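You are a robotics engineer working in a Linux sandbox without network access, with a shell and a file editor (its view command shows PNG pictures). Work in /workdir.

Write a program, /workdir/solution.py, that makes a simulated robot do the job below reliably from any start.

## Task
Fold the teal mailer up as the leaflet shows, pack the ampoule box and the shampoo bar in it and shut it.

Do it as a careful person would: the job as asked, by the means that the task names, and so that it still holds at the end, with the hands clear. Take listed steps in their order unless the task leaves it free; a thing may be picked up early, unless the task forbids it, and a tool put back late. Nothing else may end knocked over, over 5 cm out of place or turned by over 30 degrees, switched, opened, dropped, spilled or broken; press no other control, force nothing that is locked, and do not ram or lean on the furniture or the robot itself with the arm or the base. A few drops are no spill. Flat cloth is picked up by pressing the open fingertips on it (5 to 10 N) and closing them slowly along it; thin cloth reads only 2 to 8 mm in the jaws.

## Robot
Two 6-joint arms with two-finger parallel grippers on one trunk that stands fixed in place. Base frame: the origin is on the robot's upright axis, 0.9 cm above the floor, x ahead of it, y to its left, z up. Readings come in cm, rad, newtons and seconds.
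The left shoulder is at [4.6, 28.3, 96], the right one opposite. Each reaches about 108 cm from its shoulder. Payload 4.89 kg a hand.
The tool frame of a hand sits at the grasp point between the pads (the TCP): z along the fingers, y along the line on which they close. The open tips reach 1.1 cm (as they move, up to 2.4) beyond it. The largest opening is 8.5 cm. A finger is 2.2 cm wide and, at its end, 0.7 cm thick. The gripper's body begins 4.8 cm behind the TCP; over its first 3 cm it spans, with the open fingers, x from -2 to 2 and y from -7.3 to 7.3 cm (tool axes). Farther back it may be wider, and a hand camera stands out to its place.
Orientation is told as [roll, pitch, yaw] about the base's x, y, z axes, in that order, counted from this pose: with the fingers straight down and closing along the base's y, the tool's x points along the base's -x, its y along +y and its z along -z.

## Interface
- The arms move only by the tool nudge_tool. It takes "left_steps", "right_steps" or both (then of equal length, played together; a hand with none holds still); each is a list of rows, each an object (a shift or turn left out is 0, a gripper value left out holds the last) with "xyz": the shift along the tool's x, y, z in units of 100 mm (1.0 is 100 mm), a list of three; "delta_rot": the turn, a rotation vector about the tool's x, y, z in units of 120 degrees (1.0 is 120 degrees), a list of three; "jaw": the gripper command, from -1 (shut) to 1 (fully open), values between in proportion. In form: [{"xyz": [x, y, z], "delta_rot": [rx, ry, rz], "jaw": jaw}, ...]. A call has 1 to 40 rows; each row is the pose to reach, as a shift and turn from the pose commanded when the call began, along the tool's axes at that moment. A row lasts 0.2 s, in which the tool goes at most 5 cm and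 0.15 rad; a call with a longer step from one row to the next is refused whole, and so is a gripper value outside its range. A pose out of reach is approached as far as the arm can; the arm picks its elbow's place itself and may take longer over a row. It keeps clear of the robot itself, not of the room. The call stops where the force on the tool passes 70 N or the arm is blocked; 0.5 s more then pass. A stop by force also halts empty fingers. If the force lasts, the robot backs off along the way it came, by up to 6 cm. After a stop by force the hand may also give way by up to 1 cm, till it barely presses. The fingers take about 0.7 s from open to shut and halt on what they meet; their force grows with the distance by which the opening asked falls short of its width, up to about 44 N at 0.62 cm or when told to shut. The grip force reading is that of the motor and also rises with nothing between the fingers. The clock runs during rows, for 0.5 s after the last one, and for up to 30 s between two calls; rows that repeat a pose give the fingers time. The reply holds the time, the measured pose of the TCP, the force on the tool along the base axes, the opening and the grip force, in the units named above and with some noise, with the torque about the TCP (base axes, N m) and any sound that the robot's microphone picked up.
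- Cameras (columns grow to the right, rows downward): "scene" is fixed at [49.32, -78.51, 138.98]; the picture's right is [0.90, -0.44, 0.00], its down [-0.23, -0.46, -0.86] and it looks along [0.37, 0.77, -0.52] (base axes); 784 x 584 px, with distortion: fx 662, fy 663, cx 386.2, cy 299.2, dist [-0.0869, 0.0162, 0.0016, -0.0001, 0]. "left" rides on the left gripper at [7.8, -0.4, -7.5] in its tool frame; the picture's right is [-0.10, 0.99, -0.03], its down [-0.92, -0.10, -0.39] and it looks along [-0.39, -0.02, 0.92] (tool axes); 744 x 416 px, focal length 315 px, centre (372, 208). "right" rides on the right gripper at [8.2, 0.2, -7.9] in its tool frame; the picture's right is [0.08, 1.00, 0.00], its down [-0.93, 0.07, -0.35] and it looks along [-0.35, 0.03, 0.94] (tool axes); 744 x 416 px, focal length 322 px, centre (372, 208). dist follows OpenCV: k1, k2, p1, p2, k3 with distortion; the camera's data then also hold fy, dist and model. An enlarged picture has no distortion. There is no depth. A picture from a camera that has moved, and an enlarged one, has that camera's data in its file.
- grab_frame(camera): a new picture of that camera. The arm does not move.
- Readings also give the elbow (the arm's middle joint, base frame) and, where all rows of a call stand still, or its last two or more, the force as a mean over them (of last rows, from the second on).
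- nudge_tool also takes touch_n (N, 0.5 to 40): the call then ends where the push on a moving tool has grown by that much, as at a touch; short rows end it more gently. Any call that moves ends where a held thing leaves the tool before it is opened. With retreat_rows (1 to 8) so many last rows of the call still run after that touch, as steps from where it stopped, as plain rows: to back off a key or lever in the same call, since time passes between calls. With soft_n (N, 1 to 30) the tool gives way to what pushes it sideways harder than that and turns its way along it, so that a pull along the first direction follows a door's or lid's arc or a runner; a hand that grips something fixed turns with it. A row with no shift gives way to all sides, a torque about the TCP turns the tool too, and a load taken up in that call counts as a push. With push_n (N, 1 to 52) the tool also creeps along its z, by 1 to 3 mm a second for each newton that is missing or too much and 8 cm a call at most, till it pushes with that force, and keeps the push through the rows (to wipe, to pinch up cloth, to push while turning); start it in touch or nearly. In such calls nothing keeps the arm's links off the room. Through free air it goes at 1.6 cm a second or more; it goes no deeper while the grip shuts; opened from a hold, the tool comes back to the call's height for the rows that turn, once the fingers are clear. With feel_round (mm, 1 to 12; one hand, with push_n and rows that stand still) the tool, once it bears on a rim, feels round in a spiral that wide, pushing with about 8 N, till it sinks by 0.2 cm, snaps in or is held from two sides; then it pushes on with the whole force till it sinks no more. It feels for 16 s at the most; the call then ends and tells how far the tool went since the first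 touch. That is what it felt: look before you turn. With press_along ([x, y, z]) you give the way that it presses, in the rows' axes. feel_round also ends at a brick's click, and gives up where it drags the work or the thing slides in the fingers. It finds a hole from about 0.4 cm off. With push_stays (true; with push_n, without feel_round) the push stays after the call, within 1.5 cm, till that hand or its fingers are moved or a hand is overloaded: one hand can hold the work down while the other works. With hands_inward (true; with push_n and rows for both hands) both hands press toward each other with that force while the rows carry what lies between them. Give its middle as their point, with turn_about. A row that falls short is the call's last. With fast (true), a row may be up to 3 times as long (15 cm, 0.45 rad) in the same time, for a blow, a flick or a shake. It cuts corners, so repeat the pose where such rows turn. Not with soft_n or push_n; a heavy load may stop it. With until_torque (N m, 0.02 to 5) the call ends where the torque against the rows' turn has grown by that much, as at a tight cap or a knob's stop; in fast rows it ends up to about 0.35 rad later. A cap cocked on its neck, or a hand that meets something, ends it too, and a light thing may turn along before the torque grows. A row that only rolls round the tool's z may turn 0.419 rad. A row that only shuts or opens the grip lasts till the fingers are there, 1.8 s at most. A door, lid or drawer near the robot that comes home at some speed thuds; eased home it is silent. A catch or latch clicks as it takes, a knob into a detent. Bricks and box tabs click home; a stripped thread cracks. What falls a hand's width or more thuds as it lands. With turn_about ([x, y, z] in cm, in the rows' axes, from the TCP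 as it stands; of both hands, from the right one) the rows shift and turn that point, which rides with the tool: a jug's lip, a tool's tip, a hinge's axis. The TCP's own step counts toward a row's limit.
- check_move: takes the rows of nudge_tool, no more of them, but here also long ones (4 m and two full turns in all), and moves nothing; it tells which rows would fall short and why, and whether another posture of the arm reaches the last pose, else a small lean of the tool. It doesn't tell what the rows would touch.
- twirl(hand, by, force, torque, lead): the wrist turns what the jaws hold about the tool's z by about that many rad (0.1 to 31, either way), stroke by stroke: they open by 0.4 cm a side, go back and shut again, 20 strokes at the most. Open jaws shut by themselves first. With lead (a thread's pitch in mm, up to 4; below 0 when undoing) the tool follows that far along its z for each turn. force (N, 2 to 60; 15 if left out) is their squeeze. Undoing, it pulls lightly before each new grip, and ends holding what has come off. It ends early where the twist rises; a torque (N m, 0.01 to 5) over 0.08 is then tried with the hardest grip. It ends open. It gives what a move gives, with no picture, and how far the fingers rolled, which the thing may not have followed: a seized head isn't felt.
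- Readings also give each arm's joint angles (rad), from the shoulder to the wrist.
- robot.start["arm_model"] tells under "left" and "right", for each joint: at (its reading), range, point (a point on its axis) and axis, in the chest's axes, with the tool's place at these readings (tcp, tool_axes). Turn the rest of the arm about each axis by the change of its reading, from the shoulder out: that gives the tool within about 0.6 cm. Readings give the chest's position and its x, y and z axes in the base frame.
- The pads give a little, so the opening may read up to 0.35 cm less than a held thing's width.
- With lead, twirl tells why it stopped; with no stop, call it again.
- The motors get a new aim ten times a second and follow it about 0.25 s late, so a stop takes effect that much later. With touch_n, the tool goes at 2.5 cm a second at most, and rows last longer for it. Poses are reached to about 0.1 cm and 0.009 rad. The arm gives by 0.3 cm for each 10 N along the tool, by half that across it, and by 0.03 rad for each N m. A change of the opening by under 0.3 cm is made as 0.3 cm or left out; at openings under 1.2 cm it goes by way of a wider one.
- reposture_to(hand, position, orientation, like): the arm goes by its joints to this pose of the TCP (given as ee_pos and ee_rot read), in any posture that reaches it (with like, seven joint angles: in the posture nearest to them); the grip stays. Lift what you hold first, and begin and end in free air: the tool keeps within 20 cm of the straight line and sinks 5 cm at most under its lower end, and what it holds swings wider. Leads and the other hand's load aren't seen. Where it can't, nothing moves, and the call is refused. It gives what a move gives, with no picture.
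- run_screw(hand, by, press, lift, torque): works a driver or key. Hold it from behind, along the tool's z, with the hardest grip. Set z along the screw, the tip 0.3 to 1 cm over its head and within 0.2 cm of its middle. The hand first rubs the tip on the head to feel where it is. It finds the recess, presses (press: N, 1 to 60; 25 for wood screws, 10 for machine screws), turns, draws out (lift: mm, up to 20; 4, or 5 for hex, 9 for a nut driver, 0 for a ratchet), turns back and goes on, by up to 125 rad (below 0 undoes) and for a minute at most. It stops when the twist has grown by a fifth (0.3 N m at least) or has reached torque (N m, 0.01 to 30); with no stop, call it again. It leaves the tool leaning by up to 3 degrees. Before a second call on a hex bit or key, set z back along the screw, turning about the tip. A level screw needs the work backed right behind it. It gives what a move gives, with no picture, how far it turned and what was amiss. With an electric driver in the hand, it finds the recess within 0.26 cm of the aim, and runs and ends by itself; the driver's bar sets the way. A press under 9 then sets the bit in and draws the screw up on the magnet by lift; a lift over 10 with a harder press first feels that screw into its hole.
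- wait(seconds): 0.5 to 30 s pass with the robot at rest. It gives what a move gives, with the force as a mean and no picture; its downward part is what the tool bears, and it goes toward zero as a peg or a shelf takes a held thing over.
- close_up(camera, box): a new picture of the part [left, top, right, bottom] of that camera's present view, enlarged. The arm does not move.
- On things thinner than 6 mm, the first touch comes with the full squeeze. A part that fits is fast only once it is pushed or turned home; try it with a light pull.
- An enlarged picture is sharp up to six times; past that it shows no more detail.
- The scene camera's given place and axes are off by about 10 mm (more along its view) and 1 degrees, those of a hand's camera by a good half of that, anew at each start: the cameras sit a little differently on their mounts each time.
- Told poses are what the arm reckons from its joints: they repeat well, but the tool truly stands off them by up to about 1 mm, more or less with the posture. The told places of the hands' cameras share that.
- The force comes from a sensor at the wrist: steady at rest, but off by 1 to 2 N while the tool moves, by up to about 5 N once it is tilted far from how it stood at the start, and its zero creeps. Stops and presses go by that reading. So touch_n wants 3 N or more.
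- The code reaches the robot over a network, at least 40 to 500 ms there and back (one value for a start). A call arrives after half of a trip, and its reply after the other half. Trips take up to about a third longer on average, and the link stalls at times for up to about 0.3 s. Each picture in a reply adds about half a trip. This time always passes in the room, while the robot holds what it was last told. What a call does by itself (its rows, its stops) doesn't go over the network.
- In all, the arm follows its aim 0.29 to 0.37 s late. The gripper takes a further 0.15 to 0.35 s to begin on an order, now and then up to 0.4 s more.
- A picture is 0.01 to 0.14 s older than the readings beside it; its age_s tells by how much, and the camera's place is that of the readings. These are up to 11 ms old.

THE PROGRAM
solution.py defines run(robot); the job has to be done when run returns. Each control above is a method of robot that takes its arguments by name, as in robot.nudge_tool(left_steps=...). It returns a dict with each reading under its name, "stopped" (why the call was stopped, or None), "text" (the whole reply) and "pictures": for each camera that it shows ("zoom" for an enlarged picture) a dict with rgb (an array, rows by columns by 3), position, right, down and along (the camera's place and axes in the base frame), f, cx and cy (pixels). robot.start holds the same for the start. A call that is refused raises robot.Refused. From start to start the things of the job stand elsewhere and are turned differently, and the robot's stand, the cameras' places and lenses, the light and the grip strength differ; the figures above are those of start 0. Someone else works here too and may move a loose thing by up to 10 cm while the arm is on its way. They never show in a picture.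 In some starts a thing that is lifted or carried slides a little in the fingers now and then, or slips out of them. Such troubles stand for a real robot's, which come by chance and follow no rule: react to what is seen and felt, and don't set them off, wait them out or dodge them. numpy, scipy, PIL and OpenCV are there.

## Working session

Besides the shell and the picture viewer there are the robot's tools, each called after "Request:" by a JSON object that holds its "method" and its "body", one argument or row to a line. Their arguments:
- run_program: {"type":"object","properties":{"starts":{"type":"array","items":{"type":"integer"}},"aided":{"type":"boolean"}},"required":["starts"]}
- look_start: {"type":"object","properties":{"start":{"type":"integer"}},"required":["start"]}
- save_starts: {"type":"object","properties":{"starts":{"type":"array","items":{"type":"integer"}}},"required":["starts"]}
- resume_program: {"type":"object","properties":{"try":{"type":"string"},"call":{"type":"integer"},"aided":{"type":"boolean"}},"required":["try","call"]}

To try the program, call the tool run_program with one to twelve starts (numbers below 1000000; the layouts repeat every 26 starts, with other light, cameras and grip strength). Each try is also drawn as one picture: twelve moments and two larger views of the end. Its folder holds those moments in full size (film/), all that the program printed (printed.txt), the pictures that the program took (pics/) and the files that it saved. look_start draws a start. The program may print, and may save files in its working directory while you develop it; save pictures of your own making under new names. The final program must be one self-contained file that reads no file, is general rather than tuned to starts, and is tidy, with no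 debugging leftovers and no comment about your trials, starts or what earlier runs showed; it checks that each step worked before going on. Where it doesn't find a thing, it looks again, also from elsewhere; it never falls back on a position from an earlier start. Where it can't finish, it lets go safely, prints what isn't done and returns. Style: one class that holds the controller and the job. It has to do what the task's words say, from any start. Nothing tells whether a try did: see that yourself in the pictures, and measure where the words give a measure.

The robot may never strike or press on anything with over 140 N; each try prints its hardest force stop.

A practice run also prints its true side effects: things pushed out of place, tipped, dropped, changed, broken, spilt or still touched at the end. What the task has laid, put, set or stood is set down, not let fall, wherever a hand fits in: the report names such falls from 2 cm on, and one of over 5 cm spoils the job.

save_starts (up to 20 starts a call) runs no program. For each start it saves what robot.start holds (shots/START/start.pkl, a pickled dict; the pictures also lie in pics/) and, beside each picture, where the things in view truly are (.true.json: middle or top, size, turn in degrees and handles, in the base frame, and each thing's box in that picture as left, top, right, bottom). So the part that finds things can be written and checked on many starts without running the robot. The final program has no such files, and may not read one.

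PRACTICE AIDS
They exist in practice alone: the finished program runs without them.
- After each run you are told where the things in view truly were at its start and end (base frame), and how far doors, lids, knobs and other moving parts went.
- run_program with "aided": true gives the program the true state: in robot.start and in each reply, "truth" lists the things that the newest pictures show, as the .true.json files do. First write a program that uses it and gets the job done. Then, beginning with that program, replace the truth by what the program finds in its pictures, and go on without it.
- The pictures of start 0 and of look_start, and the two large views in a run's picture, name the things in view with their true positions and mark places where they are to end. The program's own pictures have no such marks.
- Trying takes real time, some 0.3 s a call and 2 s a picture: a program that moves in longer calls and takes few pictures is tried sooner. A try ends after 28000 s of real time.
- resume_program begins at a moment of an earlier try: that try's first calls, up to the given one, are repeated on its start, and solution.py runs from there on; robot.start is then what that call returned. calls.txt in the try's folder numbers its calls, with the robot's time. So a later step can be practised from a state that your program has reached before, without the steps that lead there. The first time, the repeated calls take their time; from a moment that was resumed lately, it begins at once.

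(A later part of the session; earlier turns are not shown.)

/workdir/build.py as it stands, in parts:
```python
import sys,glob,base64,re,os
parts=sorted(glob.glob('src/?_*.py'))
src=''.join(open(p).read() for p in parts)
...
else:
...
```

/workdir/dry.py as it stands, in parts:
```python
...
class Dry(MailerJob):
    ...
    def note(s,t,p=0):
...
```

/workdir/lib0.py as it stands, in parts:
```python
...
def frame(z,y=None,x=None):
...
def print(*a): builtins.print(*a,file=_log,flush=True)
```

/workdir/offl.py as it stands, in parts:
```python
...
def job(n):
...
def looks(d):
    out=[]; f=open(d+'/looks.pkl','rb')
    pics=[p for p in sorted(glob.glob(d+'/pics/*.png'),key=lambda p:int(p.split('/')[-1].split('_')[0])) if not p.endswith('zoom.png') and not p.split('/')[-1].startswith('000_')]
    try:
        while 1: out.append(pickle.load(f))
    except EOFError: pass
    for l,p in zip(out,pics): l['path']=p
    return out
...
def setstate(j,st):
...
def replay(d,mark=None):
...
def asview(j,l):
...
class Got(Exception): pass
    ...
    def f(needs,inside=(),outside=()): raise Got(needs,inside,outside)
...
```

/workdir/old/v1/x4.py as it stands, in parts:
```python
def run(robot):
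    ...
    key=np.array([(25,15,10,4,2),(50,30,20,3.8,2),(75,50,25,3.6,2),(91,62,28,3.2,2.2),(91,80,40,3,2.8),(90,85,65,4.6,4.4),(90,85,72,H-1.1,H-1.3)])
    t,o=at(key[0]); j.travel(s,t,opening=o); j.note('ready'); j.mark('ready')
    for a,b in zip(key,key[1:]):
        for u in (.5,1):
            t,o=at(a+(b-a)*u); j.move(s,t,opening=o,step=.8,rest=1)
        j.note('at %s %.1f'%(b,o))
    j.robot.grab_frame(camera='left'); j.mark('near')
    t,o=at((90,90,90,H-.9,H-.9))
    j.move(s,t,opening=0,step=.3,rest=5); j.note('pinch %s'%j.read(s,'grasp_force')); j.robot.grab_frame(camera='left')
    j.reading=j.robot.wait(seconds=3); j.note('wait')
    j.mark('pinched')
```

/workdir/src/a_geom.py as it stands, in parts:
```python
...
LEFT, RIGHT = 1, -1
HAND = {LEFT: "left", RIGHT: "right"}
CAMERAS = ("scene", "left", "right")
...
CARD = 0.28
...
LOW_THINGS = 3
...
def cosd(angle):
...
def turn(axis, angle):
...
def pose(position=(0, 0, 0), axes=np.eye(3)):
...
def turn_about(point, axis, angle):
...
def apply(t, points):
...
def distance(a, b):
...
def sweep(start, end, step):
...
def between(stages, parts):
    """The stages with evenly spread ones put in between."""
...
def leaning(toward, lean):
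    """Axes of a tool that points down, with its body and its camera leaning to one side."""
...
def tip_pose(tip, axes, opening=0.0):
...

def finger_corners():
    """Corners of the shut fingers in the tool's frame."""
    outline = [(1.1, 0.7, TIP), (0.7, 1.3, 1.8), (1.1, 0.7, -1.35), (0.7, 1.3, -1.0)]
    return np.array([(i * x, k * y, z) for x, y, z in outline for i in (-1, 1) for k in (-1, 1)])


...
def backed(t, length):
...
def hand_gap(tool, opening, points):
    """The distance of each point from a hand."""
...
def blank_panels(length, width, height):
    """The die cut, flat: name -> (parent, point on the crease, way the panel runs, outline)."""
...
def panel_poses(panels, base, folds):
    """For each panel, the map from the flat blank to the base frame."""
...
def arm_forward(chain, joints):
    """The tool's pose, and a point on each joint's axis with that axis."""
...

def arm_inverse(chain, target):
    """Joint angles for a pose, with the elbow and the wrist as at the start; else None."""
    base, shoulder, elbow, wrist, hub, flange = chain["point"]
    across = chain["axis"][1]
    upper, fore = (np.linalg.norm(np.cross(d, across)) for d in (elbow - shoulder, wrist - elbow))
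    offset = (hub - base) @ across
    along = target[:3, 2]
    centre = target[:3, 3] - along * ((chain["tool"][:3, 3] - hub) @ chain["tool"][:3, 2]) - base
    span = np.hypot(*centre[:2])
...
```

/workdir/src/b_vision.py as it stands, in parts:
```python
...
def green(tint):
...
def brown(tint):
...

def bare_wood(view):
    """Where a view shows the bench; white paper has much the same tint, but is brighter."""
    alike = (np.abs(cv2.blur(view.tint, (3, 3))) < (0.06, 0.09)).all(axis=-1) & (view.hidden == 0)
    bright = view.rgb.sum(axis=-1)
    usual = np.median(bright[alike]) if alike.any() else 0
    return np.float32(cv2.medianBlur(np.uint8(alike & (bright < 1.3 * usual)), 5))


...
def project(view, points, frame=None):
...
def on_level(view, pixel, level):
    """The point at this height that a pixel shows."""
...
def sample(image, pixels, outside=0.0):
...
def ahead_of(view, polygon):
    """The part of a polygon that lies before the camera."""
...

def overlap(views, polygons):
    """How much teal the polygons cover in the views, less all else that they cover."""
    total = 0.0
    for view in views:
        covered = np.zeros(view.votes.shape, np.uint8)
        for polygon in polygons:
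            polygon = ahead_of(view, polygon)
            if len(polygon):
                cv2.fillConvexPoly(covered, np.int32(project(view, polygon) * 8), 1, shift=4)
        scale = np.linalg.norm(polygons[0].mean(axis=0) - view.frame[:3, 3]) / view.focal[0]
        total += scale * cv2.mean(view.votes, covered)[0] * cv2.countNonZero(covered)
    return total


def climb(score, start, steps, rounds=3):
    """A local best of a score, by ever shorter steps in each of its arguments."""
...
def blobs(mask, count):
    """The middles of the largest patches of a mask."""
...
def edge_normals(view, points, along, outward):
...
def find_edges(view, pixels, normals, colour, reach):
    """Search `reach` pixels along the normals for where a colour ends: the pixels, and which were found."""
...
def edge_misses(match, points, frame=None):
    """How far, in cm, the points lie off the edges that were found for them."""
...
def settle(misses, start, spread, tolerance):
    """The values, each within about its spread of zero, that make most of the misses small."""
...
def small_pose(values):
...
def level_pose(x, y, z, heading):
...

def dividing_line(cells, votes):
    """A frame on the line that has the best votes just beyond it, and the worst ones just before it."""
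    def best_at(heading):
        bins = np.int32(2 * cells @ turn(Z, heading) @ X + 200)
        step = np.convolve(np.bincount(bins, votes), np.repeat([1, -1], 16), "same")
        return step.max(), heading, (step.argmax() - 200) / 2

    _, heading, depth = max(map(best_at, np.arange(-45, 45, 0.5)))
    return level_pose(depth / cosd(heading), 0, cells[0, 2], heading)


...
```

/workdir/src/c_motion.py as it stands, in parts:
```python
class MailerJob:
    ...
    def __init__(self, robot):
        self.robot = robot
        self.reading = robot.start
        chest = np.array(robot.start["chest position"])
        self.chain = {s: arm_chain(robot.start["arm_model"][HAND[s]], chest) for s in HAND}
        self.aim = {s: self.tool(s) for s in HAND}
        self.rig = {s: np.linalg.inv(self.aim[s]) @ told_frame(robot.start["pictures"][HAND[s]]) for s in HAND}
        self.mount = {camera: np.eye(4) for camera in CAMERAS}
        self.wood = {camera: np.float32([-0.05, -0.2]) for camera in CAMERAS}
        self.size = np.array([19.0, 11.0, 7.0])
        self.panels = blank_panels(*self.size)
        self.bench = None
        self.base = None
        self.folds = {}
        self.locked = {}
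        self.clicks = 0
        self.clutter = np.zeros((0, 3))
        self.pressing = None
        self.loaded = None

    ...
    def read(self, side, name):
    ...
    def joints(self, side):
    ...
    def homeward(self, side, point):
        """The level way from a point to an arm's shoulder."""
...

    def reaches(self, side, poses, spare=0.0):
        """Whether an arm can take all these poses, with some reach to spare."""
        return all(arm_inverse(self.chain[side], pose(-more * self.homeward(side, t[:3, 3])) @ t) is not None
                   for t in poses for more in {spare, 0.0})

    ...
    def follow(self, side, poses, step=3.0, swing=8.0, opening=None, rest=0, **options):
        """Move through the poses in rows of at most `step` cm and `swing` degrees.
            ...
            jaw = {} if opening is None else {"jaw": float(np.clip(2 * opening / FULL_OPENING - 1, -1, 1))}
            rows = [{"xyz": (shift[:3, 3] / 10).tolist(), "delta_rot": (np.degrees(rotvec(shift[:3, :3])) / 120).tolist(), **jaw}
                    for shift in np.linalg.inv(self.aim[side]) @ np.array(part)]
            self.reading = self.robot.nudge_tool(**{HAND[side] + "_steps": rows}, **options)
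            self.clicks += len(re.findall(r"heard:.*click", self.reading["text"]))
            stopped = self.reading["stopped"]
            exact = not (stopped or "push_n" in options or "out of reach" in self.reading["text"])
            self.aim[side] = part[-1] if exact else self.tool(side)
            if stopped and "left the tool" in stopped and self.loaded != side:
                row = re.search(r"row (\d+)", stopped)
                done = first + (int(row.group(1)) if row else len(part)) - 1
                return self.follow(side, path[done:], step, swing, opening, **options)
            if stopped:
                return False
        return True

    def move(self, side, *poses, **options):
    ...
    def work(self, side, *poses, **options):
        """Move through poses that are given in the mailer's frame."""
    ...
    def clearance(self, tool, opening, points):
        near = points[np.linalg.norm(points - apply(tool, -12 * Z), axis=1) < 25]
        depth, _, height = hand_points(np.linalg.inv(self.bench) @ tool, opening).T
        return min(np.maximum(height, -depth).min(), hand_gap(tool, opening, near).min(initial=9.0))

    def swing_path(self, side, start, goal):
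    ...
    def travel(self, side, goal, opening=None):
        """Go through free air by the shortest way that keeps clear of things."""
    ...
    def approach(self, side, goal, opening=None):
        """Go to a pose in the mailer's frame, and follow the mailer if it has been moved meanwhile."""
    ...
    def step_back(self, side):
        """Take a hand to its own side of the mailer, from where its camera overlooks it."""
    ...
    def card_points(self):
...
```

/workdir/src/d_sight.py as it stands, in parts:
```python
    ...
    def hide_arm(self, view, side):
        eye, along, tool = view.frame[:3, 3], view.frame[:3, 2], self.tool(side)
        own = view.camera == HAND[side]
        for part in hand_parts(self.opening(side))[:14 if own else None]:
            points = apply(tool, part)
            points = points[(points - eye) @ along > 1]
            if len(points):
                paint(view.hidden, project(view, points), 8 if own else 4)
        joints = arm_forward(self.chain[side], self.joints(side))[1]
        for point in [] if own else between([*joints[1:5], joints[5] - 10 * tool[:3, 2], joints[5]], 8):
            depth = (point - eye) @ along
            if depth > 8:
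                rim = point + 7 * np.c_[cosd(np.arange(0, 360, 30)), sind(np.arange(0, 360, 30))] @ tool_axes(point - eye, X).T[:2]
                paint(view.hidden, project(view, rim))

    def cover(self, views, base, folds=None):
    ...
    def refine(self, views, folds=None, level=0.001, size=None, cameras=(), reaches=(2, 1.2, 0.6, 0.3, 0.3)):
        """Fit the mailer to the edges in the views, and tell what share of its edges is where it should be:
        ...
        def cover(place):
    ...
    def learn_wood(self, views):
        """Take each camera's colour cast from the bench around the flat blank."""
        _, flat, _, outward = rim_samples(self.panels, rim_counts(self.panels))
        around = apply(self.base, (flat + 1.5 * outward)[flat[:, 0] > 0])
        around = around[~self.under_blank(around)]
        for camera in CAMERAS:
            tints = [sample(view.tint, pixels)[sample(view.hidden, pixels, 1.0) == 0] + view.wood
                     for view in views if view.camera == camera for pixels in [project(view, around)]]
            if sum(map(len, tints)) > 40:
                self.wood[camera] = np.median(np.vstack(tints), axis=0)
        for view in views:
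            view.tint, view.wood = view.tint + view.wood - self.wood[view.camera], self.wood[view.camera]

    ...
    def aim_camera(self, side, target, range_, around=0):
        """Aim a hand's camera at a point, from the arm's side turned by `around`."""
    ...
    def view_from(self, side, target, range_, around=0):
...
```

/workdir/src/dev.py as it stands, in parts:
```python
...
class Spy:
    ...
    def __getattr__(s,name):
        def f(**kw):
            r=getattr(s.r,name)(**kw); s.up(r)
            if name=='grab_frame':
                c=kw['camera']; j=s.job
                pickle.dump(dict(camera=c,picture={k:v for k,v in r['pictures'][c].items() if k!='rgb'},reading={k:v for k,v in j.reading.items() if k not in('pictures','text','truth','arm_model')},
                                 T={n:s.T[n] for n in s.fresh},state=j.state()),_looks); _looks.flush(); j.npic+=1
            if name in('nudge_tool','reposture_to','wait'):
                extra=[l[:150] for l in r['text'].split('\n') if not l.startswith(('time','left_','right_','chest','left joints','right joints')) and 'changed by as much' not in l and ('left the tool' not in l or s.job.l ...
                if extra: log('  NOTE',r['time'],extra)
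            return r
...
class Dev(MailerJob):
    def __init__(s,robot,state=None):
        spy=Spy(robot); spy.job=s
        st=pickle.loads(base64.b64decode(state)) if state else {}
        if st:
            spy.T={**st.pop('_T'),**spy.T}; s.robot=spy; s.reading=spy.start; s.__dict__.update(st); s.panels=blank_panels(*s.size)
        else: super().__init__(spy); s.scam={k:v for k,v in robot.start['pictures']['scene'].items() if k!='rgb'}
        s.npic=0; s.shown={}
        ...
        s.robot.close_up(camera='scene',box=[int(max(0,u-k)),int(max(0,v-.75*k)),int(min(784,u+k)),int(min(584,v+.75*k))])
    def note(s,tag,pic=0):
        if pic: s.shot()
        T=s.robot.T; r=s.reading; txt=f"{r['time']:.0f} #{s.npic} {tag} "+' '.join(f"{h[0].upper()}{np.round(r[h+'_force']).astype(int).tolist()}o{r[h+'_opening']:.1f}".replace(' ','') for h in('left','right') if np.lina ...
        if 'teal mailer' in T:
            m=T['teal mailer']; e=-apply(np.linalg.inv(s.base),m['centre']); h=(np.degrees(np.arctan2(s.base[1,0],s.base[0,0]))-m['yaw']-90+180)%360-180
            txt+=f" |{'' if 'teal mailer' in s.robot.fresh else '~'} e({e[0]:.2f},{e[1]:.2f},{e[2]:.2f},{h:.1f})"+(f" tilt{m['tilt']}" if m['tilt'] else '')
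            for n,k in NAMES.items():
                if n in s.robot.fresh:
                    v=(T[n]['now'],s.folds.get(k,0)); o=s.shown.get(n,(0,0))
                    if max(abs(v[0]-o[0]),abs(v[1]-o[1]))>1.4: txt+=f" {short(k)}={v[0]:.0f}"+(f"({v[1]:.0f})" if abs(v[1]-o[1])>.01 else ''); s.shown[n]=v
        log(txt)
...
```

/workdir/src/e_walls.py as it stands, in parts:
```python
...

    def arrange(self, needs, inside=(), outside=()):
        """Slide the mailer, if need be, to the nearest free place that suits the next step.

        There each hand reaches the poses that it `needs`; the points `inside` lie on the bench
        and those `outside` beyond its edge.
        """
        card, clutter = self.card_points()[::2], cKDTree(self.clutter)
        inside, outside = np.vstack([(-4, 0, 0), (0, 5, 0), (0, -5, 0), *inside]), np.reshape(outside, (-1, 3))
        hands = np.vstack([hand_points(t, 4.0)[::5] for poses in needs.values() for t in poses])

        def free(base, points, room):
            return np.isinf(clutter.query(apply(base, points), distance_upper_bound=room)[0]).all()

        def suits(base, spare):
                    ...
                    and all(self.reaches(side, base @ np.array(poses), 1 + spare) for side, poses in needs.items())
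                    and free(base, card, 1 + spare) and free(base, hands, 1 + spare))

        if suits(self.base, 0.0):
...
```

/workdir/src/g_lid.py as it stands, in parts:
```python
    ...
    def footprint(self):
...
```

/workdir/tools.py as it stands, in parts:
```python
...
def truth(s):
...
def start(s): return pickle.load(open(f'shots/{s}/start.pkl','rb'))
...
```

```bash
cd /workdir && cat > ed.py <<'E'
def sub(p,a,b,n=1):
    p=p if '/' in p or p.startswith(('x','dry','offl','build')) else [f for f in __import__('glob').glob('src/*.py') if f[4:].startswith(p)][0]
    s=open(p).read(); assert a in s,(p,a); open(p,'w').write(s.replace(a,b) if n==0 else s.replace(a,b,n))
E
python3 - <<'E'
from ed import sub
sub('b_','''def bare_wood(view):''','''GOODS = {"ampoule box": (brown, (11.0, 4.2, 2.0)), "shampoo bar": (green, (8.5, 4.6, 2.2))}


def bare_wood(view):''')
sub('b_','''def overlap(views, polygons):
    """How much teal the polygons cover in the views, less all else that they cover."""''','''def overlap(views, polygons):
    """The sum of the views' votes that the polygons cover."""''')
sub('b_','''def dividing_line(''','''def block_faces(place, size):
    square = np.array([(1, 1, 1), (1, -1, 1), (-1, -1, 1), (-1, 1, 1)]) / 2
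    return [apply(place, np.roll(square * (1, 1, way), axis, axis=1) * size) for axis in range(3) for way in (1, -1)]


def block_gap(place, size, points):
    beyond = np.abs(apply(np.linalg.inv(place), points)) - size / 2
    return np.linalg.norm(beyond.clip(0), axis=1) + beyond.max(axis=1).clip(None, 0)


def match_block(view, colour, place, size, reach):
    """Find the edges that a block's outline should show, up to `reach` cm from where they are expected."""
    eye, rows = apply(np.linalg.inv(place), view.frame[:3, 3]) / size, []
    for number, (seen, unseen) in enumerate(itertools.permutations((X, Y, Z, -X, -Y, -Z), 2)):
        along = np.cross(seen, unseen)
        if along.any() and eye @ seen > 0.5 > eye @ unseen:
            rows += [(number, (seen + unseen) / 2 + share * along, along, unseen)
                     for share in np.linspace(-0.35, 0.35, 3 + int(abs(along @ size)))]
    numbers, shares, along, outward = map(np.array, zip(*rows))
    points = apply(place, shares * size)
    pixels, normals = edge_normals(view, points, along @ place[:3, :3].T, outward @ place[:3, :3].T)
    pixel_size = ((points - view.frame[:3, 3]) @ view.frame[:3, 2]).clip(1) / view.focal[0]
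    found, good = find_edges(view, pixels, normals, colour, np.minimum(reach / pixel_size, 40))
    return SimpleNamespace(view=view, shares=shares[good], pixels=found[good], normals=normals[good], pixel_size=pixel_size[good],
                           expected=max((sample(view.hidden, pixels, 1.0) == 0).sum(), 0.6 * len(points)))


def fit_block(views, block, spread, reaches=(1.5, 1, 0.5, 0.3, 0.3)):
    """A block's place and size, each within its spread, by its outline in the views; `share` tells how well it fits."""
    def state(values):
        return pose(values[:3]) @ block.place @ small_pose(np.r_[0, 0, 0, values[3:6]]), block.size + values[6:]

    def misses(values):
        place, size = state(values)
        return np.concatenate([edge_misses(m, apply(place, m.shares * size)) for m in matches])

    values = np.zeros(9)
    for reach in reaches:
        matches = [match_block(view, block.colour, *state(values), reach) for view in views]
        values, _ = settle(misses, values, np.maximum(spread, 0.001), reach / 2.5)
    place, size = state(values)
    share = (np.abs(misses(values)) < 0.13).sum() / sum(m.expected for m in matches)
    return SimpleNamespace(colour=block.colour, place=place, size=size, share=share)


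def find_block(view, colour, size, spot):
    """The block that best fits a patch of its colour, lying flat or on its side."""
    view.votes = np.float32(np.where(colour(view.tint) > 0, 1, -0.05) * (1 - view.hidden))[::2, ::2].copy()
    fits = []
    for size in np.take(size, [(0, 1, 2), (0, 2, 1)]):
        def place(values):
            return level_pose(*values[:2], spot[2] + size[2] / 2 - 1.2, values[2])

        best, _ = max((climb(lambda values: overlap([view], block_faces(place(values), size)), (*spot[:2], heading), (2, 2, 16))
                       for heading in (0, 45, 90, 135)), key=lambda pair: pair[1])
        block = SimpleNamespace(colour=colour, place=place(best), size=size)
        fits.append(fit_block([view], block, np.r_[2, 2, 0.5, 2, 2, 15, 0.025 * size + 0.03]))
    return fits[int(fits[1].share > fits[0].share + 0.1)]


def dividing_line(''')
sub('c_','self.loaded = None','self.load = None\n        self.packed = {}')
sub('c_','and self.loaded != side:','and not self.load:')
sub('c_','''        return min(np.maximum(height, -depth).min(), hand_gap(tool, opening, near).min(initial=9.0))
''','''        gaps = [np.maximum(height, -depth), hand_gap(tool, opening, near)]
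        if self.load:
            place = tool @ self.load.place
            depth, _, height = apply(np.linalg.inv(self.bench), np.vstack(block_faces(place, self.load.size))).T
            gaps += [height, depth.mean(), block_gap(place, self.load.size, near)]
        return np.hstack(gaps).min(initial=9.0)
''')
sub('d_','''            tints = [sample(view.tint, pixels)[sample(view.hidden, pixels, 1.0) == 0] + view.wood
''','''            tints = [sample(view.tint, pixels)[sample(view.votes, pixels / 2) == -1] + view.wood
''')
sub('d_','''        joints = arm_forward(self.chain[side], self.joints(side))[1]
        for point in [] if own else between([*joints[1:5], joints[5] - 10 * tool[:3, 2], joints[5]], 8):
''','''        for point in [] if own else arm_spine(self.chain[side], self.joints(side)):
''')
sub('a_','''def arm_inverse(''','''def arm_spine(chain, joints):
    """Points along the middle of an arm's links."""
    tool, points, _ = arm_forward(chain, joints)
    return between([*points[1:5], points[5] - 10 * tool[:3, 2], points[5]], 8)


def arm_inverse(''')
sub('a_','''def finger_corners(''','''def grip_pose(size, grip, lean, pitch=0.0):
    """A hand across a block, near one end; with a pitch, that end is raised while the other stays on the ground."""
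    length, width, height = size
    raised = turn_about(np.array([-grip.end * length / 2, 0, -height / 2]), -grip.end * Y, pitch)
    axes = leaning(grip.end * X, lean) @ turn(Z, grip.roll)
    return tip_pose(apply(raised, (grip.end * (length / 2 - 2.6), 0, height / 2 - 0.6)) + 0.6 * cosd(grip.lean) * axes[:, 2], axes, width)


def finger_corners(''')
sub('e_','''    def arrange(self, needs, inside=(), outside=()):''','''    def arrange(self, needs, inside=(), outside=(), avoid=()):''')
sub('e_','''        and those `outside` beyond its edge.
''','''        and those `outside` beyond its edge, and the mailer is clear of those to `avoid`.
''')
sub('e_','cKDTree(self.clutter)','cKDTree(self.clutter)')
sub('e_','''                    and free(base, card, 1 + spare) and free(base, hands, 1 + spare))''','''                    and free(base, card, 1 + spare) and free(base, hands, 1 + spare)
                    and all(np.linalg.norm(apply(base, card) - point, axis=1).min() > 6 + spare for point in avoid))''')
sub('dev','s.job.loaded','s.job.load')
sub('dev','''            if name=='grab_frame':
                c=kw['camera']; j=s.job
                pickle.dump(dict(camera=c,picture={k:v for k,v in r['pictures'][c].items()''','''            if name in('grab_frame','close_up'):
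                c=kw['camera']; j=s.job
                pickle.dump(dict(camera=c,zoom=name=='close_up',picture={k:v for k,v in r['pictures']['zoom' if name=='close_up' else c].items()''')
sub('dev','''s.__dict__.update(st); s.panels=blank_panels(*s.size)
''','''s.__dict__.update({'locked':{},'clicks':0,'load':None,'packed':{},**st}); s.panels=blank_panels(*s.size)
            if 'locked' not in st:
                for d in HAND:
                    if s.folds.get(('outer',d),0)>80: s.locked.update({(n,d):90 for n in ("outer", "top", "inner", "front ear", "back ear")},front=88.5,back=88.5)
                s.folds.update(s.locked)
''')
sub('offl.py',"if not p.endswith('zoom.png') and not p.split('/')[-1].startswith('000_')]","if not p.split('/')[-1].startswith('000_')]")
sub('offl.py',"    for l,p in zip(out,pics)","    if out and 'zoom' not in out[0]: pics=[p for p in pics if not p.endswith('zoom.png')]\n    for l,p in zip(out,pics)")
E
cat > src/h_pack.py <<'E'

    # ------------------------------------------------------------ finding the goods

    def close_view(self, view, point):
        """An enlarged view of what lies within ten cm of a point."""
        whole = np.array(view.rgb.shape[1::-1])
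        half = whole * min(0.5, 10 * view.focal[1] / whole[1] / abs((point - view.frame[:3, 3]) @ view.frame[:3, 2]))
        middle = np.clip(project(view, point), half, whole - half)
        box = np.int32([middle - half, middle + half]).ravel().tolist()
        return self.view(view.camera, self.robot.close_up(camera=view.camera, box=box)["pictures"]["zoom"])

    def sightings(self, name):
        """Each thing on the bench that looks like this one, with the hands looking from ever new places."""
        colour, size = GOODS[name]
        for side, along in ((None, 0), (RIGHT, -30), (LEFT, 0), (RIGHT, -60), (LEFT, 30)):
            if side:
                self.step_back(-side)
                self.aim_camera(side, self.base[:3, 3] + self.bench[:3, :3] @ (4, along, 0), 42)
            for view in map(self.view, CAMERAS):
                for pixel in blobs((colour(view.tint) > 0) & (view.hidden == 0), 12):
                    spot = on_level(view, pixel, self.bench[2, 3] + 1.7)
                    if self.depth(spot) > -2 and min(self.span(arm, spot) for arm in HAND) < 112:
                        block = find_block(self.close_view(view, spot), colour, size, spot)
                        self.note("sight %s %s %.2f" % (view.camera, spot.round(), block.share))
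                        if block.share > 0.6:
                            yield block

    def measure(self, side, block, range_):
        """Fit a block to two views of a hand's camera, and note the coloured things that stand around it."""
        middle = block.place[:3, 3]
        across = np.cross(Z, self.homeward(side, middle))
        cells = middle + np.mgrid[-14:15, -14:15, 0:8].reshape(3, -1).T
        closes = []
        self.step_back(-side)
        for way in (-side, side):
            view = self.view_from(side, middle + 7 * way * across, range_)
            closes.append(self.close_view(view, middle))
            tint = sample(view.tint, project(view, cells))
            cells = np.vstack([middle, cells[np.maximum(brown(tint), green(tint)) > 0]])
        block = fit_block(closes, block, np.r_[2, 2, 1, 5, 5, 15, 0.06 * block.size])
        block.neighbours = cells[block_gap(block.place, block.size * (1, 1, 9), cells) > 1.2]
        self.note("measured", block=block)
        return block

    def find_goods(self, name):
        for block in self.sightings(name):
            side = min(HAND, key=lambda arm: self.span(arm, block.place[:3, 3]) + 6 * arm)
            near_mailer = distance(block.place, self.base) < 18
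            block = self.measure(side, block, 38 if near_mailer or side == LEFT else 27)
            if block.share > 0.55:
                return block
        raise RuntimeError(f"the {name} isn't in sight")

    def lies_inside(self, block):
        """Whether a block is in the mailer and out of the way of the lid, its flap and its wings."""
        length, width, height = self.size
        x, y, z = apply(np.linalg.inv(self.base), np.vstack(block_faces(block.place, block.size))).T
        return bool(((x > 0.5 - width / 2) & (x < width / 2 + 0.5) & (np.abs(y) < length / 2 - 1.1) & (z < height - 0.2)).all())

    # ------------------------------------------------------------ packing

    def choose_grip(self, block, attempt):
        """The most upright grip that an arm reaches with room for its hand."""
        size, opening = block.size, block.size[1] + 2
        tall = self.clutter[self.clutter[:, 2] > self.bench[2, 3] + LOW_THINGS + 0.5]
        tall = tall[block_gap(block.place, size * (1, 1, 9), tall) > 3]
        points = np.vstack([tall, block.neighbours, apply(self.base, self.card_points())])
        rated = []
        for side, end, roll, lean in itertools.product(HAND, (1, -1), (0, 180), range(0 if self.packed else 10, 46, 5)):
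            grip = SimpleNamespace(side=side, end=end, roll=roll, lean=lean)
            goal = block.place @ grip_pose(size, grip, lean)
            if self.reaches(side, [goal, backed(goal, 6), pose(2 * Z) @ goal, pose(2 * Z) @ backed(goal, 6)], 0.7):
                room = min(self.clearance(t, opening, points) for t in (pose(0.3 * Z) @ goal, backed(goal, 3)))
                rated.append((lean + 8 * side + roll / 30 - 40 * min(room, 1.0) + attempt * end * (-1) ** attempt * 2, grip))
        if not rated:
            raise RuntimeError("it lies out of reach")
        self.note("grip %.0f %s" % (lambda r, g: (r, list(vars(g).values())))(*min(rated, key=lambda pair: pair[0])))
        return min(rated, key=lambda pair: pair[0])[1]

    def laying_path(self, size, grip):
        """Poses in the mailer's frame from above it until a block's low end lands, and on until the block lies flat."""
        ground = max([CARD / 2] + [place[2, 3] + extent[2] / 2 for place, extent in self.packed.values()])
        heading = 90 * grip.side * grip.end + grip.roll
        arc = [level_pose(0.1, 0, ground + size[2] / 2, heading) @ grip_pose(size, grip, 0, pitch) for pitch in sweep(grip.lean, 0, 2)]
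        over_rim = self.size[2] + 2.5 - ground
        return [pose(over_rim * Z - 2.5 * X) @ arc[0], pose((over_rim - 3.5) * Z - X) @ arc[0], pose(1.8 * Z) @ arc[0], *arc]

    def pick_up(self, block, grip):
        """Take a block with a light grip; False if it is no longer where it was seen."""
        side, width = grip.side, block.size[1]
        hold = grip_pose(block.size, grip, grip.lean)
        self.travel(side, block.place @ backed(hold, 6), opening=width + 2)
        block = fit_block([self.view(HAND[side])], block, (1, 1, 0, 0, 0, 10, 0, 0, 0))
        self.note("before", block=block)
        if block.share < 0.5:
            return False
        goal = block.place @ hold
        if not self.follow(side, [backed(goal, 4), goal], step=0.4, touch_n=6):
            raise RuntimeError("the fingers met something on their way down")
        for opening in np.arange(width + 0.3, width - 1.2, -0.32):
            self.grip(side, opening)
            if self.read(side, "grasp_force") > 10:
                break
        else:
            raise RuntimeError("it isn't between the fingers")
        self.note("gripped %.2f %.0f" % (self.opening(side), self.read(side, "grasp_force")))
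        self.load = SimpleNamespace(side=side, place=np.linalg.inv(hold), size=block.size, taken_at=goal)
        self.move(side, pose(2 * Z) @ goal, pose(2 * Z) @ backed(goal, 6), step=1.0)
        return True

    def set_down(self, side, path):
        """Lower the load along a path until it or the hand rests on something, and let go."""
        self.follow(side, [*path, pose(-0.5 * Z) @ path[-1]], step=0.12, touch_n=5)
        self.note("down", block=SimpleNamespace(place=self.tool(side) @ self.load.place, size=self.load.size, share=0))
        self.load = None
        self.move(side, pose(0.15 * Z) @ self.aim[side], opening=self.opening(side) + 0.7, rest=5)
        self.move(side, pose(7 * Z) @ self.aim[side], step=1.0)

    def pack(self, name, attempt):
        """Lay one of the goods in the middle of the mailer, on whatever is in it already."""
        block = self.find_goods(name)
        if not self.lies_inside(block):
            grip = self.choose_grip(block, attempt)
            side, chain, path = grip.side, self.chain[grip.side], self.laying_path(block.size, grip)
            arm = arm_spine(chain, arm_inverse(chain, block.place @ grip_pose(block.size, grip, grip.lean)))
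            self.arrange({side: [path[0], path[-1]]}, self.footprint(), avoid=arm)
            self.step_back(-side)
            if not self.pick_up(block, grip):
                return False
            self.approach(side, path[0])
            self.work(side, *path[:3], step=1.0)
            self.set_down(side, self.base @ np.array(path[3:]))
            self.work(side, path[0])
            block.place = self.base @ path[-1] @ np.linalg.inv(grip_pose(block.size, grip, 0))
            block = self.measure(side, block, 38)
        if block.share > 0.4 and self.lies_inside(block):
            self.packed[name] = np.linalg.inv(self.base) @ block.place, block.size
        return name in self.packed
E
python3 - <<'E'
from ed import sub
sub('c_','''    def reaches(self''','''    def span(self, side, point):
        return np.linalg.norm((self.chain[side]["point"][0] - point)[:2])

    def reaches(self''')
sub('dev','''    def note(s,tag,pic=0):
''','''    def note(s,tag,pic=0,block=None):
        if block:
            tag+=f" sh{block.share:.2f} {block.size.round(2)}"
            t=s.robot.T.get('ampoule box' if block.size[0]>9.7 else 'shampoo bar')
            if t: tag+=f" {'' if t['name'] in s.robot.fresh else '~'}true{t['size']} off{apply(np.linalg.inv(block.place),t['centre']).round(2)} yaw{(np.degrees(np.arctan2(block.place[1,0],block.place[0,0]))-t['yaw']+90)%180-90:.1f} tilt{t['tilt']}({np.degrees(np.arccos(min(1,block.place[2,2]))):.0f}) inbox{apply(np.linalg.inv(s.base),t['centre']).round(1)}"
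''')
E
cat > t_item.py <<'E'
from offl import *
import time
for s in range(0,26):
    j=job(s); T=tools.truth(s); v=j.view('scene',j.robot.start['pictures']['scene']); j.learn_wood([v]); o=[]
    for name,(colour,size) in GOODS.items():
        for pixel in blobs((colour(v.tint) > 0) & (v.hidden == 0), 12):
            spot = on_level(v, pixel, j.base[2, 3] + 1.7)
            if min(j.span(a,spot) for a in HAND)<112:
                t=time.time(); b=find_block(v,colour,size,spot); o.append(f"{name[0]} {np.linalg.norm(b.place[:3,3]-T[name]['centre']):.0f}:{b.share:.2f}{'S' if b.size[2]>3 else ''}")
    print(s,*o,'%.1f'%(time.time()-t))
E
python3 t_item.py
```

```text
0 a 19:0.28 a 2:0.35 a 122:0.15 a 24:0.06 s 1:0.85 0.1
1 a 20:0.44S a 2:0.68 a 3:0.42S a 25:0.25 a 124:0.44 a 98:0.26 s 2:0.83 s 14:0.11 0.1
2 a 44:0.56 a 37:0.48 a 16:0.42S a 2:0.42 a 48:0.10 a 37:0.46 a 109:0.10 s 1:0.74 0.1
3 a 88:0.40 a 137:0.57 a 109:0.44S a 52:0.30 a 91:0.29 a 19:0.35S a 1:0.50 s 2:0.29 0.1
4 a 22:0.17 a 2:0.80 a 79:0.14S s 2:0.98 0.1
5 a 46:0.74 a 45:0.48S a 16:0.23 a 1:0.64 a 33:0.08 s 0:0.80 0.1
6 a 23:0.34S a 3:0.62 a 47:0.06 a 31:0.08 s 3:0.96 0.1
7 a 19:0.28 a 1:0.98 a 99:0.16 a 99:0.30 s 0:0.91 0.1
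8 a 16:0.28S a 4:0.71 a 4:0.73 s 4:0.80 0.1
9 a 13:0.18 a 2:0.48 a 111:0.25S s 2:0.96 0.1
10 a 56:0.66 a 21:0.32 a 1:0.94 a 106:0.17 s 1:0.83 0.1
11 a 15:0.25 a 3:0.78 a 129:0.23 a 120:0.38S s 3:0.93 0.1
12 a 7:0.42S a 7:0.44S a 30:0.03 a 33:0.17 s 3:0.91 0.1
13 a 82:0.40 a 103:0.17 a 13:0.38 a 103:0.21 a 84:0.42 0.1
14 a 21:0.23 a 2:0.76 a 107:0.20 s 2:0.70 0.1
15 a 12:0.29S a 12:0.28S a 106:0.23 a 117:0.21 s 3:0.76 0.1
16 a 38:0.62 a 6:0.28 a 6:0.28 a 52:0.06 0.1
17 a 29:0.27 a 3:0.50 a 108:0.13 s 3:0.83 0.1
18 a 15:0.44 a 77:0.20 a 1:0.46 a 112:0.47 a 73:0.25 s 1:0.67 0.1
19 a 70:0.76 a 82:0.42 a 105:0.12 a 58:0.34 a 7:0.53 a 99:0.02 a 101:0.13 0.1
20 a 59:0.45 a 1:0.54 a 22:0.19 a 76:0.30S a 71:0.38 a 52:0.27 0.1
21 a 8:0.33S a 130:0.25 s 2:0.70 0.1
22 a 13:0.19 a 1:0.65 a 107:0.18 a 121:0.17 a 74:0.19 s 1:0.98 0.1
23 a 23:0.21 a 3:0.77 a 43:0.23S a 58:0.13 a 28:0.10 s 3:0.98 s 34:0.19 0.1
24 a 17:0.28 a 46:0.17 s 46:0.17 0.1
25 a 21:0.30S a 3:0.52 a 32:0.04 s 3:0.46 0.1
```

```bash
cd /workdir && python3 build.py x1.py 043_start9 flap
```

```text
runs/043_start9 ['392 744.8 s wait']
```

Request:
{"method": "resume_program", "body": {
  "try": "043_start9",
  "call": 392,
  "aided": true
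}}

```text
start 9: the program ran to its end; ended at 1017 s after 168 calls; force stops 0; side effects: none; picture: runs/044_start9/film.png
truly, at the start (base frame, cm): teal mailer middle [78.2, 18.3, 77.6], turned -91.0 degrees; ampoule box middle [87.9, -25.1, 79.2], turned -103.0 degrees; teal mailer inside top [78.6, 18.3, 77.7], turned -91.0 degrees; shampoo bar middle [80.7, -14.3, 79.2], turned 146.0 degrees; teal mailer left front ear middle [69.4, 29.0, 77.6], turned to -0.0 degrees (shut 90.0, open 0.0); teal mailer left wall top middle [78.5, 34.5, 77.6], turned to 0.0 degrees (shut 90.0, open 0.0); teal mailer left outer wall middle [78.4, 30.5, 77.6], turned to -0.0 degrees (shut 90.0, open 0.0); teal mailer left inner wall middle [78.5, 38.5, 77.6], turned to 0.0 degrees (shut 90.0, open 0.0); teal mailer front wall middle [69.1, 18.4, 77.6], turned to 0.0 degrees (shut 90.0, open 0.0); teal mailer left back ear middle [87.4, 28.8, 77.6], turned to 0.0 degrees (shut 90.0, open 0.0); teal mailer right front ear middle [69.1, 7.8, 77.6], turned to -0.0 degrees (shut 90.0, open 0.0); teal mailer back wall middle [87.4, 18.1, 77.6], turned to -0.0 degrees (shut 90.0, open 0.0); teal mailer right outer wall middle [78.1, 6.0, 77.6], turned to -0.0 degrees (shut 90.0, open 0.0); teal mailer left lid wing middle [96.4, 28.2, 77.6], turned to 0.0 degrees (shut 90.0, open 0.0); teal mailer right wall top middle [78.0, 2.0, 77.6], turned to 0.0 degrees (shut 90.0, open 0.0); teal mailer right back ear middle [87.1, 7.5, 77.6], turned to 0.0 degrees (shut 90.0, open 0.0)
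truly, at the end (base frame, cm): teal mailer middle [71.5, 16.0, 77.6], turned -94.0 degrees; ampoule box middle [71.6, 16.0, 78.8], turned 85.0 degrees; teal mailer inside top [71.9, 16.0, 77.7], turned -94.0 degrees; shampoo bar middle [71.5, 15.9, 80.9], turned 86.0 degrees; teal mailer left wall top middle [72.1, 24.3, 84.9], turned to 92.8 degrees (shut 90.0, open 0.0); teal mailer right wall top middle [70.9, 7.8, 84.9], turned to 92.7 degrees (shut 90.0, open 0.0); teal mailer left outer wall middle [72.1, 24.6, 81.3], turned to 89.6 degrees (shut 90.0, open 0.0); teal mailer left front ear middle [69.1, 24.5, 81.1], turned to 89.5 degrees (shut 90.0, open 0.0); teal mailer right outer wall middle [70.9, 7.5, 81.3], turned to 89.7 degrees (shut 90.0, open 0.0); teal mailer right front ear middle [67.9, 8.1, 81.1], turned to 89.7 degrees (shut 90.0, open 0.0); teal mailer left inner wall middle [72.1, 23.9, 81.3], turned to 86.6 degrees (shut 90.0, open 0.0); teal mailer left lid wing middle [72.2, 23.3, 82.0], turned to 93.4 degrees (shut 90.0, open 0.0); teal mailer right inner wall middle [71.0, 8.2, 81.3], turned to 86.7 degrees (shut 90.0, open 0.0); teal mailer right lid wing middle [71.2, 8.8, 82.0], turned to 94.0 degrees (shut 90.0, open 0.0); teal mailer lid middle [71.5, 16.0, 84.7], turned to 91.4 degrees (shut 90.0, open 0.0); teal mailer front wall middle [66.0, 16.4, 81.2], turned to 89.3 degrees (shut 90.0, open 0.0)
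truly, parts that move: teal mailer left front ear turns from 90 (shut) to 0 (open) degrees: -0 at the start, -25.5 to 156.1 on the way, 89.5 at the end; teal mailer left wall top turns from 90 (shut) to 0 (open) degrees: 0 at the start, 0 to 94 on the way, 92.8 at the end; teal mailer left outer wall turns from 90 (shut) to 0 (open) degrees: -0 at the start, -0.1 to 90.4 on the way, 89.6 at the end; teal mailer left inner wall turns from 90 (shut) to 0 (open) degrees: 0 at the start, 0 to 137.2 on the way, 86.6 at the end; teal mailer front wall turns from 90 (shut) to 0 (open) degrees: 0 at the start, 0 to 145.8 on the way, 89.3 at the end; teal mailer left back ear turns from 90 (shut) to 0 (open) degrees: 0 at the start, -18.6 to 157.5 on the way, 89.5 at the end; teal mailer right front ear turns from 90 (shut) to 0 (open) degrees: -0 at the start, -25.5 to 155.8 on the way, 89.7 at the end; teal mailer back wall turns from 90 (shut) to 0 (open) degrees: -0 at the start, -0.1 to 144.9 on the way, 91 at the end
```

```bash
cd /workdir && sed -i 's/s\/0\\.\/.\/g; /s\/\\b0\\.\/.\/g; /' sm && ./sm 044 260 | sed -E 's/ \|~? e\([^)]*\)//'; ls runs/044_start9/pics/*zoom.png | wc -l; python3 mont.py 4 380 $(ls runs/044_start9/pics/*zoom.png | sort -t/ -k4 -n | head -12)
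```

```text
## runs/044_start9
745 sight scene [ 96. -33. 79.] .31 R[-4,-5,34]o4.2 front=90(88) back=90(88) lid=-32(-32) flap=73(73) Lt=93(90) Lw=94(93) Rfe=90(90) Rbe=90(90) Ro=90(90) Rt=93(90) Ri=86(90) Rw=94(89)
745 sight scene [ 87. -27. 79.] .96 R[-4,-5,34]o4.2
756 measured sh0.99 [10.51 3.92 1.98] true[10.5, 4.0, 2.1] off[.03 .08 .03] yaw0.4 tilt0(2) inbox[ 19.5 -45.7 1.6] Lfe=90(90) Lbe=90(90) Lo=90(90) Li=86(90)
756 grip -38 [-1, 1, 0, 10]
763 before sh1.00 [10.51 3.92 1.98] true[10.5, 4.0, 2.1] off[ .12 -.02 .02] yaw0.5 tilt0(2) inbox[ 19.5 -45.7 1.6]
772 gripped 3.99 15
774 travel -.0 82
783 look .70 .18 lid=-32(-30) Rw=94(94)
783 look .71 .18 Lw=94(94)
791 down sh0.00 [10.51 3.92 1.98] true[10.5, 4.0, 2.1] off[.11 .05 .06] yaw-.2 tilt9(10) inbox[.2 .2 2. ]
805 measured sh0.82 [10.44 3.85 2.01] true[10.5, 4.0, 2.1] off[ .14 -.23 .36] yaw-.3 tilt0(4) inbox[ .2 -. 1.2]
805 == pack('ampoule box',) 0 True
806 sight scene [ 81. -15. 79.] 1.00
814 measured sh1.00 [8.96 4.82 2.21] true[9.1, 4.9, 2.1] off[-.02 .02 -.02] yaw-.1 tilt0(1) inbox[ 11.5 -35.5 1.6]
814 grip -48 [-1, 1, 0, 0]
814 carry 0 -6 0
821 look .87 .45 Lw=93(92)
821 look .86 .45
842 before sh0.61 [8.96 4.82 2.21] true[9.1, 4.9, 2.1] off[ . -.02 -.02] yaw-.5 tilt0(1) inbox[ 11.5 -29.4 1.6]
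850 gripped 4.87 14
865 down sh0.00 [8.96 4.82 2.21] true[9.1, 4.9, 2.1] off[-.06 .04 -.26] yaw0.0 tilt0(0) inbox[ . -.1 3.3]
877 measured sh0.88 [8.95 4.75 2.22] true[9.1, 4.9, 2.1] off[ .05 -.08 .28] yaw-.2 tilt0(2) inbox[ . -.1 3.3]
877 == pack('shampoo bar',) 0 True
883 look .85 .42
883 look .85 .42
889 look .84 .40 R[-4,-3,35]o4.2
889 look .84 .40 R[-4,-3,35]o4.2
935 pressed L[4,0,14]o6.8 R[-3,-3,34]o4.2 lid=92 flap=88
950 look .67 .38 lid=91(84)
950 look .66 .35 lid=91(91)
950 == shut_lid(1,) 0 False lid=91(84)
953 look .65 .27 flap=88(91)
953 look .76 .31 lid=91(95)
958 look .78 .31 R[-3,-2,35]o4.2
958 look .77 .31 R[-3,-2,35]o4.2
1000 pressed L[7,0,17]o6.9 R[-3,-4,34]o4.2
1014 look .66 .33
1014 look .66 .33
1014 == shut_lid(1,) 1 True
11
```

View /workdir/view/m.png

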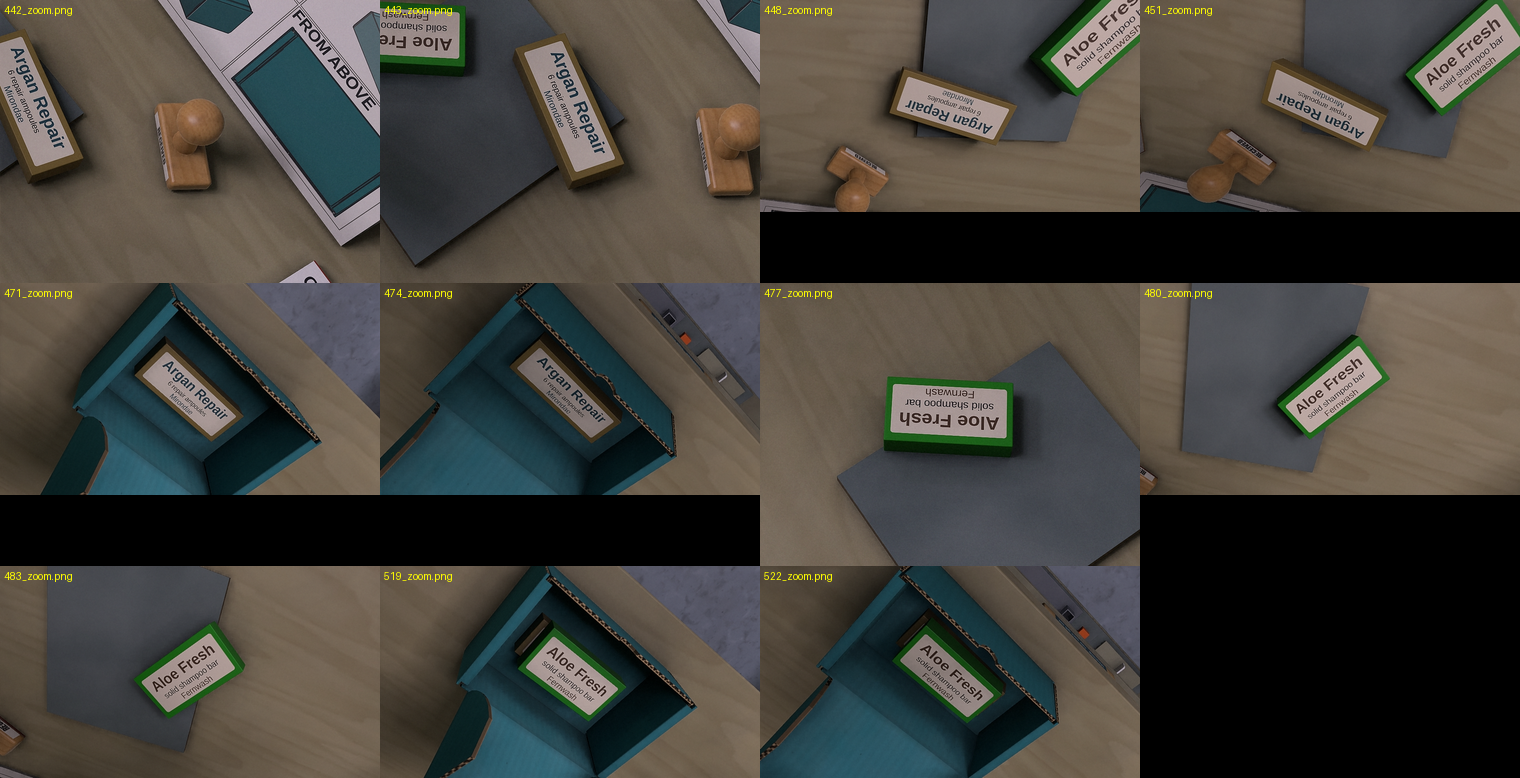

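```bash
cd /workdir && cat > lk.py <<'E'
"""python3 lk.py dir time : draw the look at about that time with the state that followed"""
from offl import *
import sys
j,L=replay(sys.argv[1]); t=float(sys.argv[2])
i=min(range(len(L)-2),key=lambda i:abs(L[i]['reading']['time']-t)+99*(L[i]['camera']!='scene' or L[i].get('zoom',0)))
setstate(j,L[i]['state']); views=[asview(j,l) for l in L[i:i+3]]
if len(sys.argv)>3: exec(sys.argv[3])
else:
    if i+3<len(L): setstate(j,L[i+3]['state'])
    print(j.refine(views,reaches=(.3,)))
print(L[i]['reading']['time'],{k:round(v) for k,v in j.folds.items() if k not in j.locked})
ims=[]
for v in views:
    im=(255*(v.rgb/255)**.7).astype(np.uint8); im[v.hidden>0,0]=110; im=cv2.resize(im[...,::-1],None,fx=3,fy=3)
    po=panel_poses(j.panels,j.base,j.folds); P=[]
    for n,p in j.panels.items():
        q=ahead_of(v,apply(po[n],p[3]))
        if len(q): P.append(project(v,q)*3+1); cv2.polylines(im,[np.int32(P[-1]*16)],True,(0,255,255),1,cv2.LINE_AA,4)
    for m in getattr(j,'matches',[]):
        if m.view is v:
            for p in m.pixels: cv2.circle(im,tuple(np.int32((p*3+1)*16)),40,(0,0,255),-1,cv2.LINE_AA,4)
    P=np.vstack(P).clip(0,im.shape[1::-1]); c=(P.min(0)+P.max(0))/2; r=int(max(100,np.ptp(P,axis=0).max()*1.15))
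    ims.append(cv2.resize(cv2.getRectSubPix(im,(r,r),tuple(c)),(480,480),interpolation=cv2.INTER_AREA))
cv2.imwrite('view/m.png',np.hstack(ims))
E
python3 lk.py 044_start9 950
```

```text
(np.float64(0.6381909547738693), np.float64(0.29411764705882354))
949.5 {'lid': 84, 'flap': 90, ('wing', 1): 92, ('wing', -1): 95}
```

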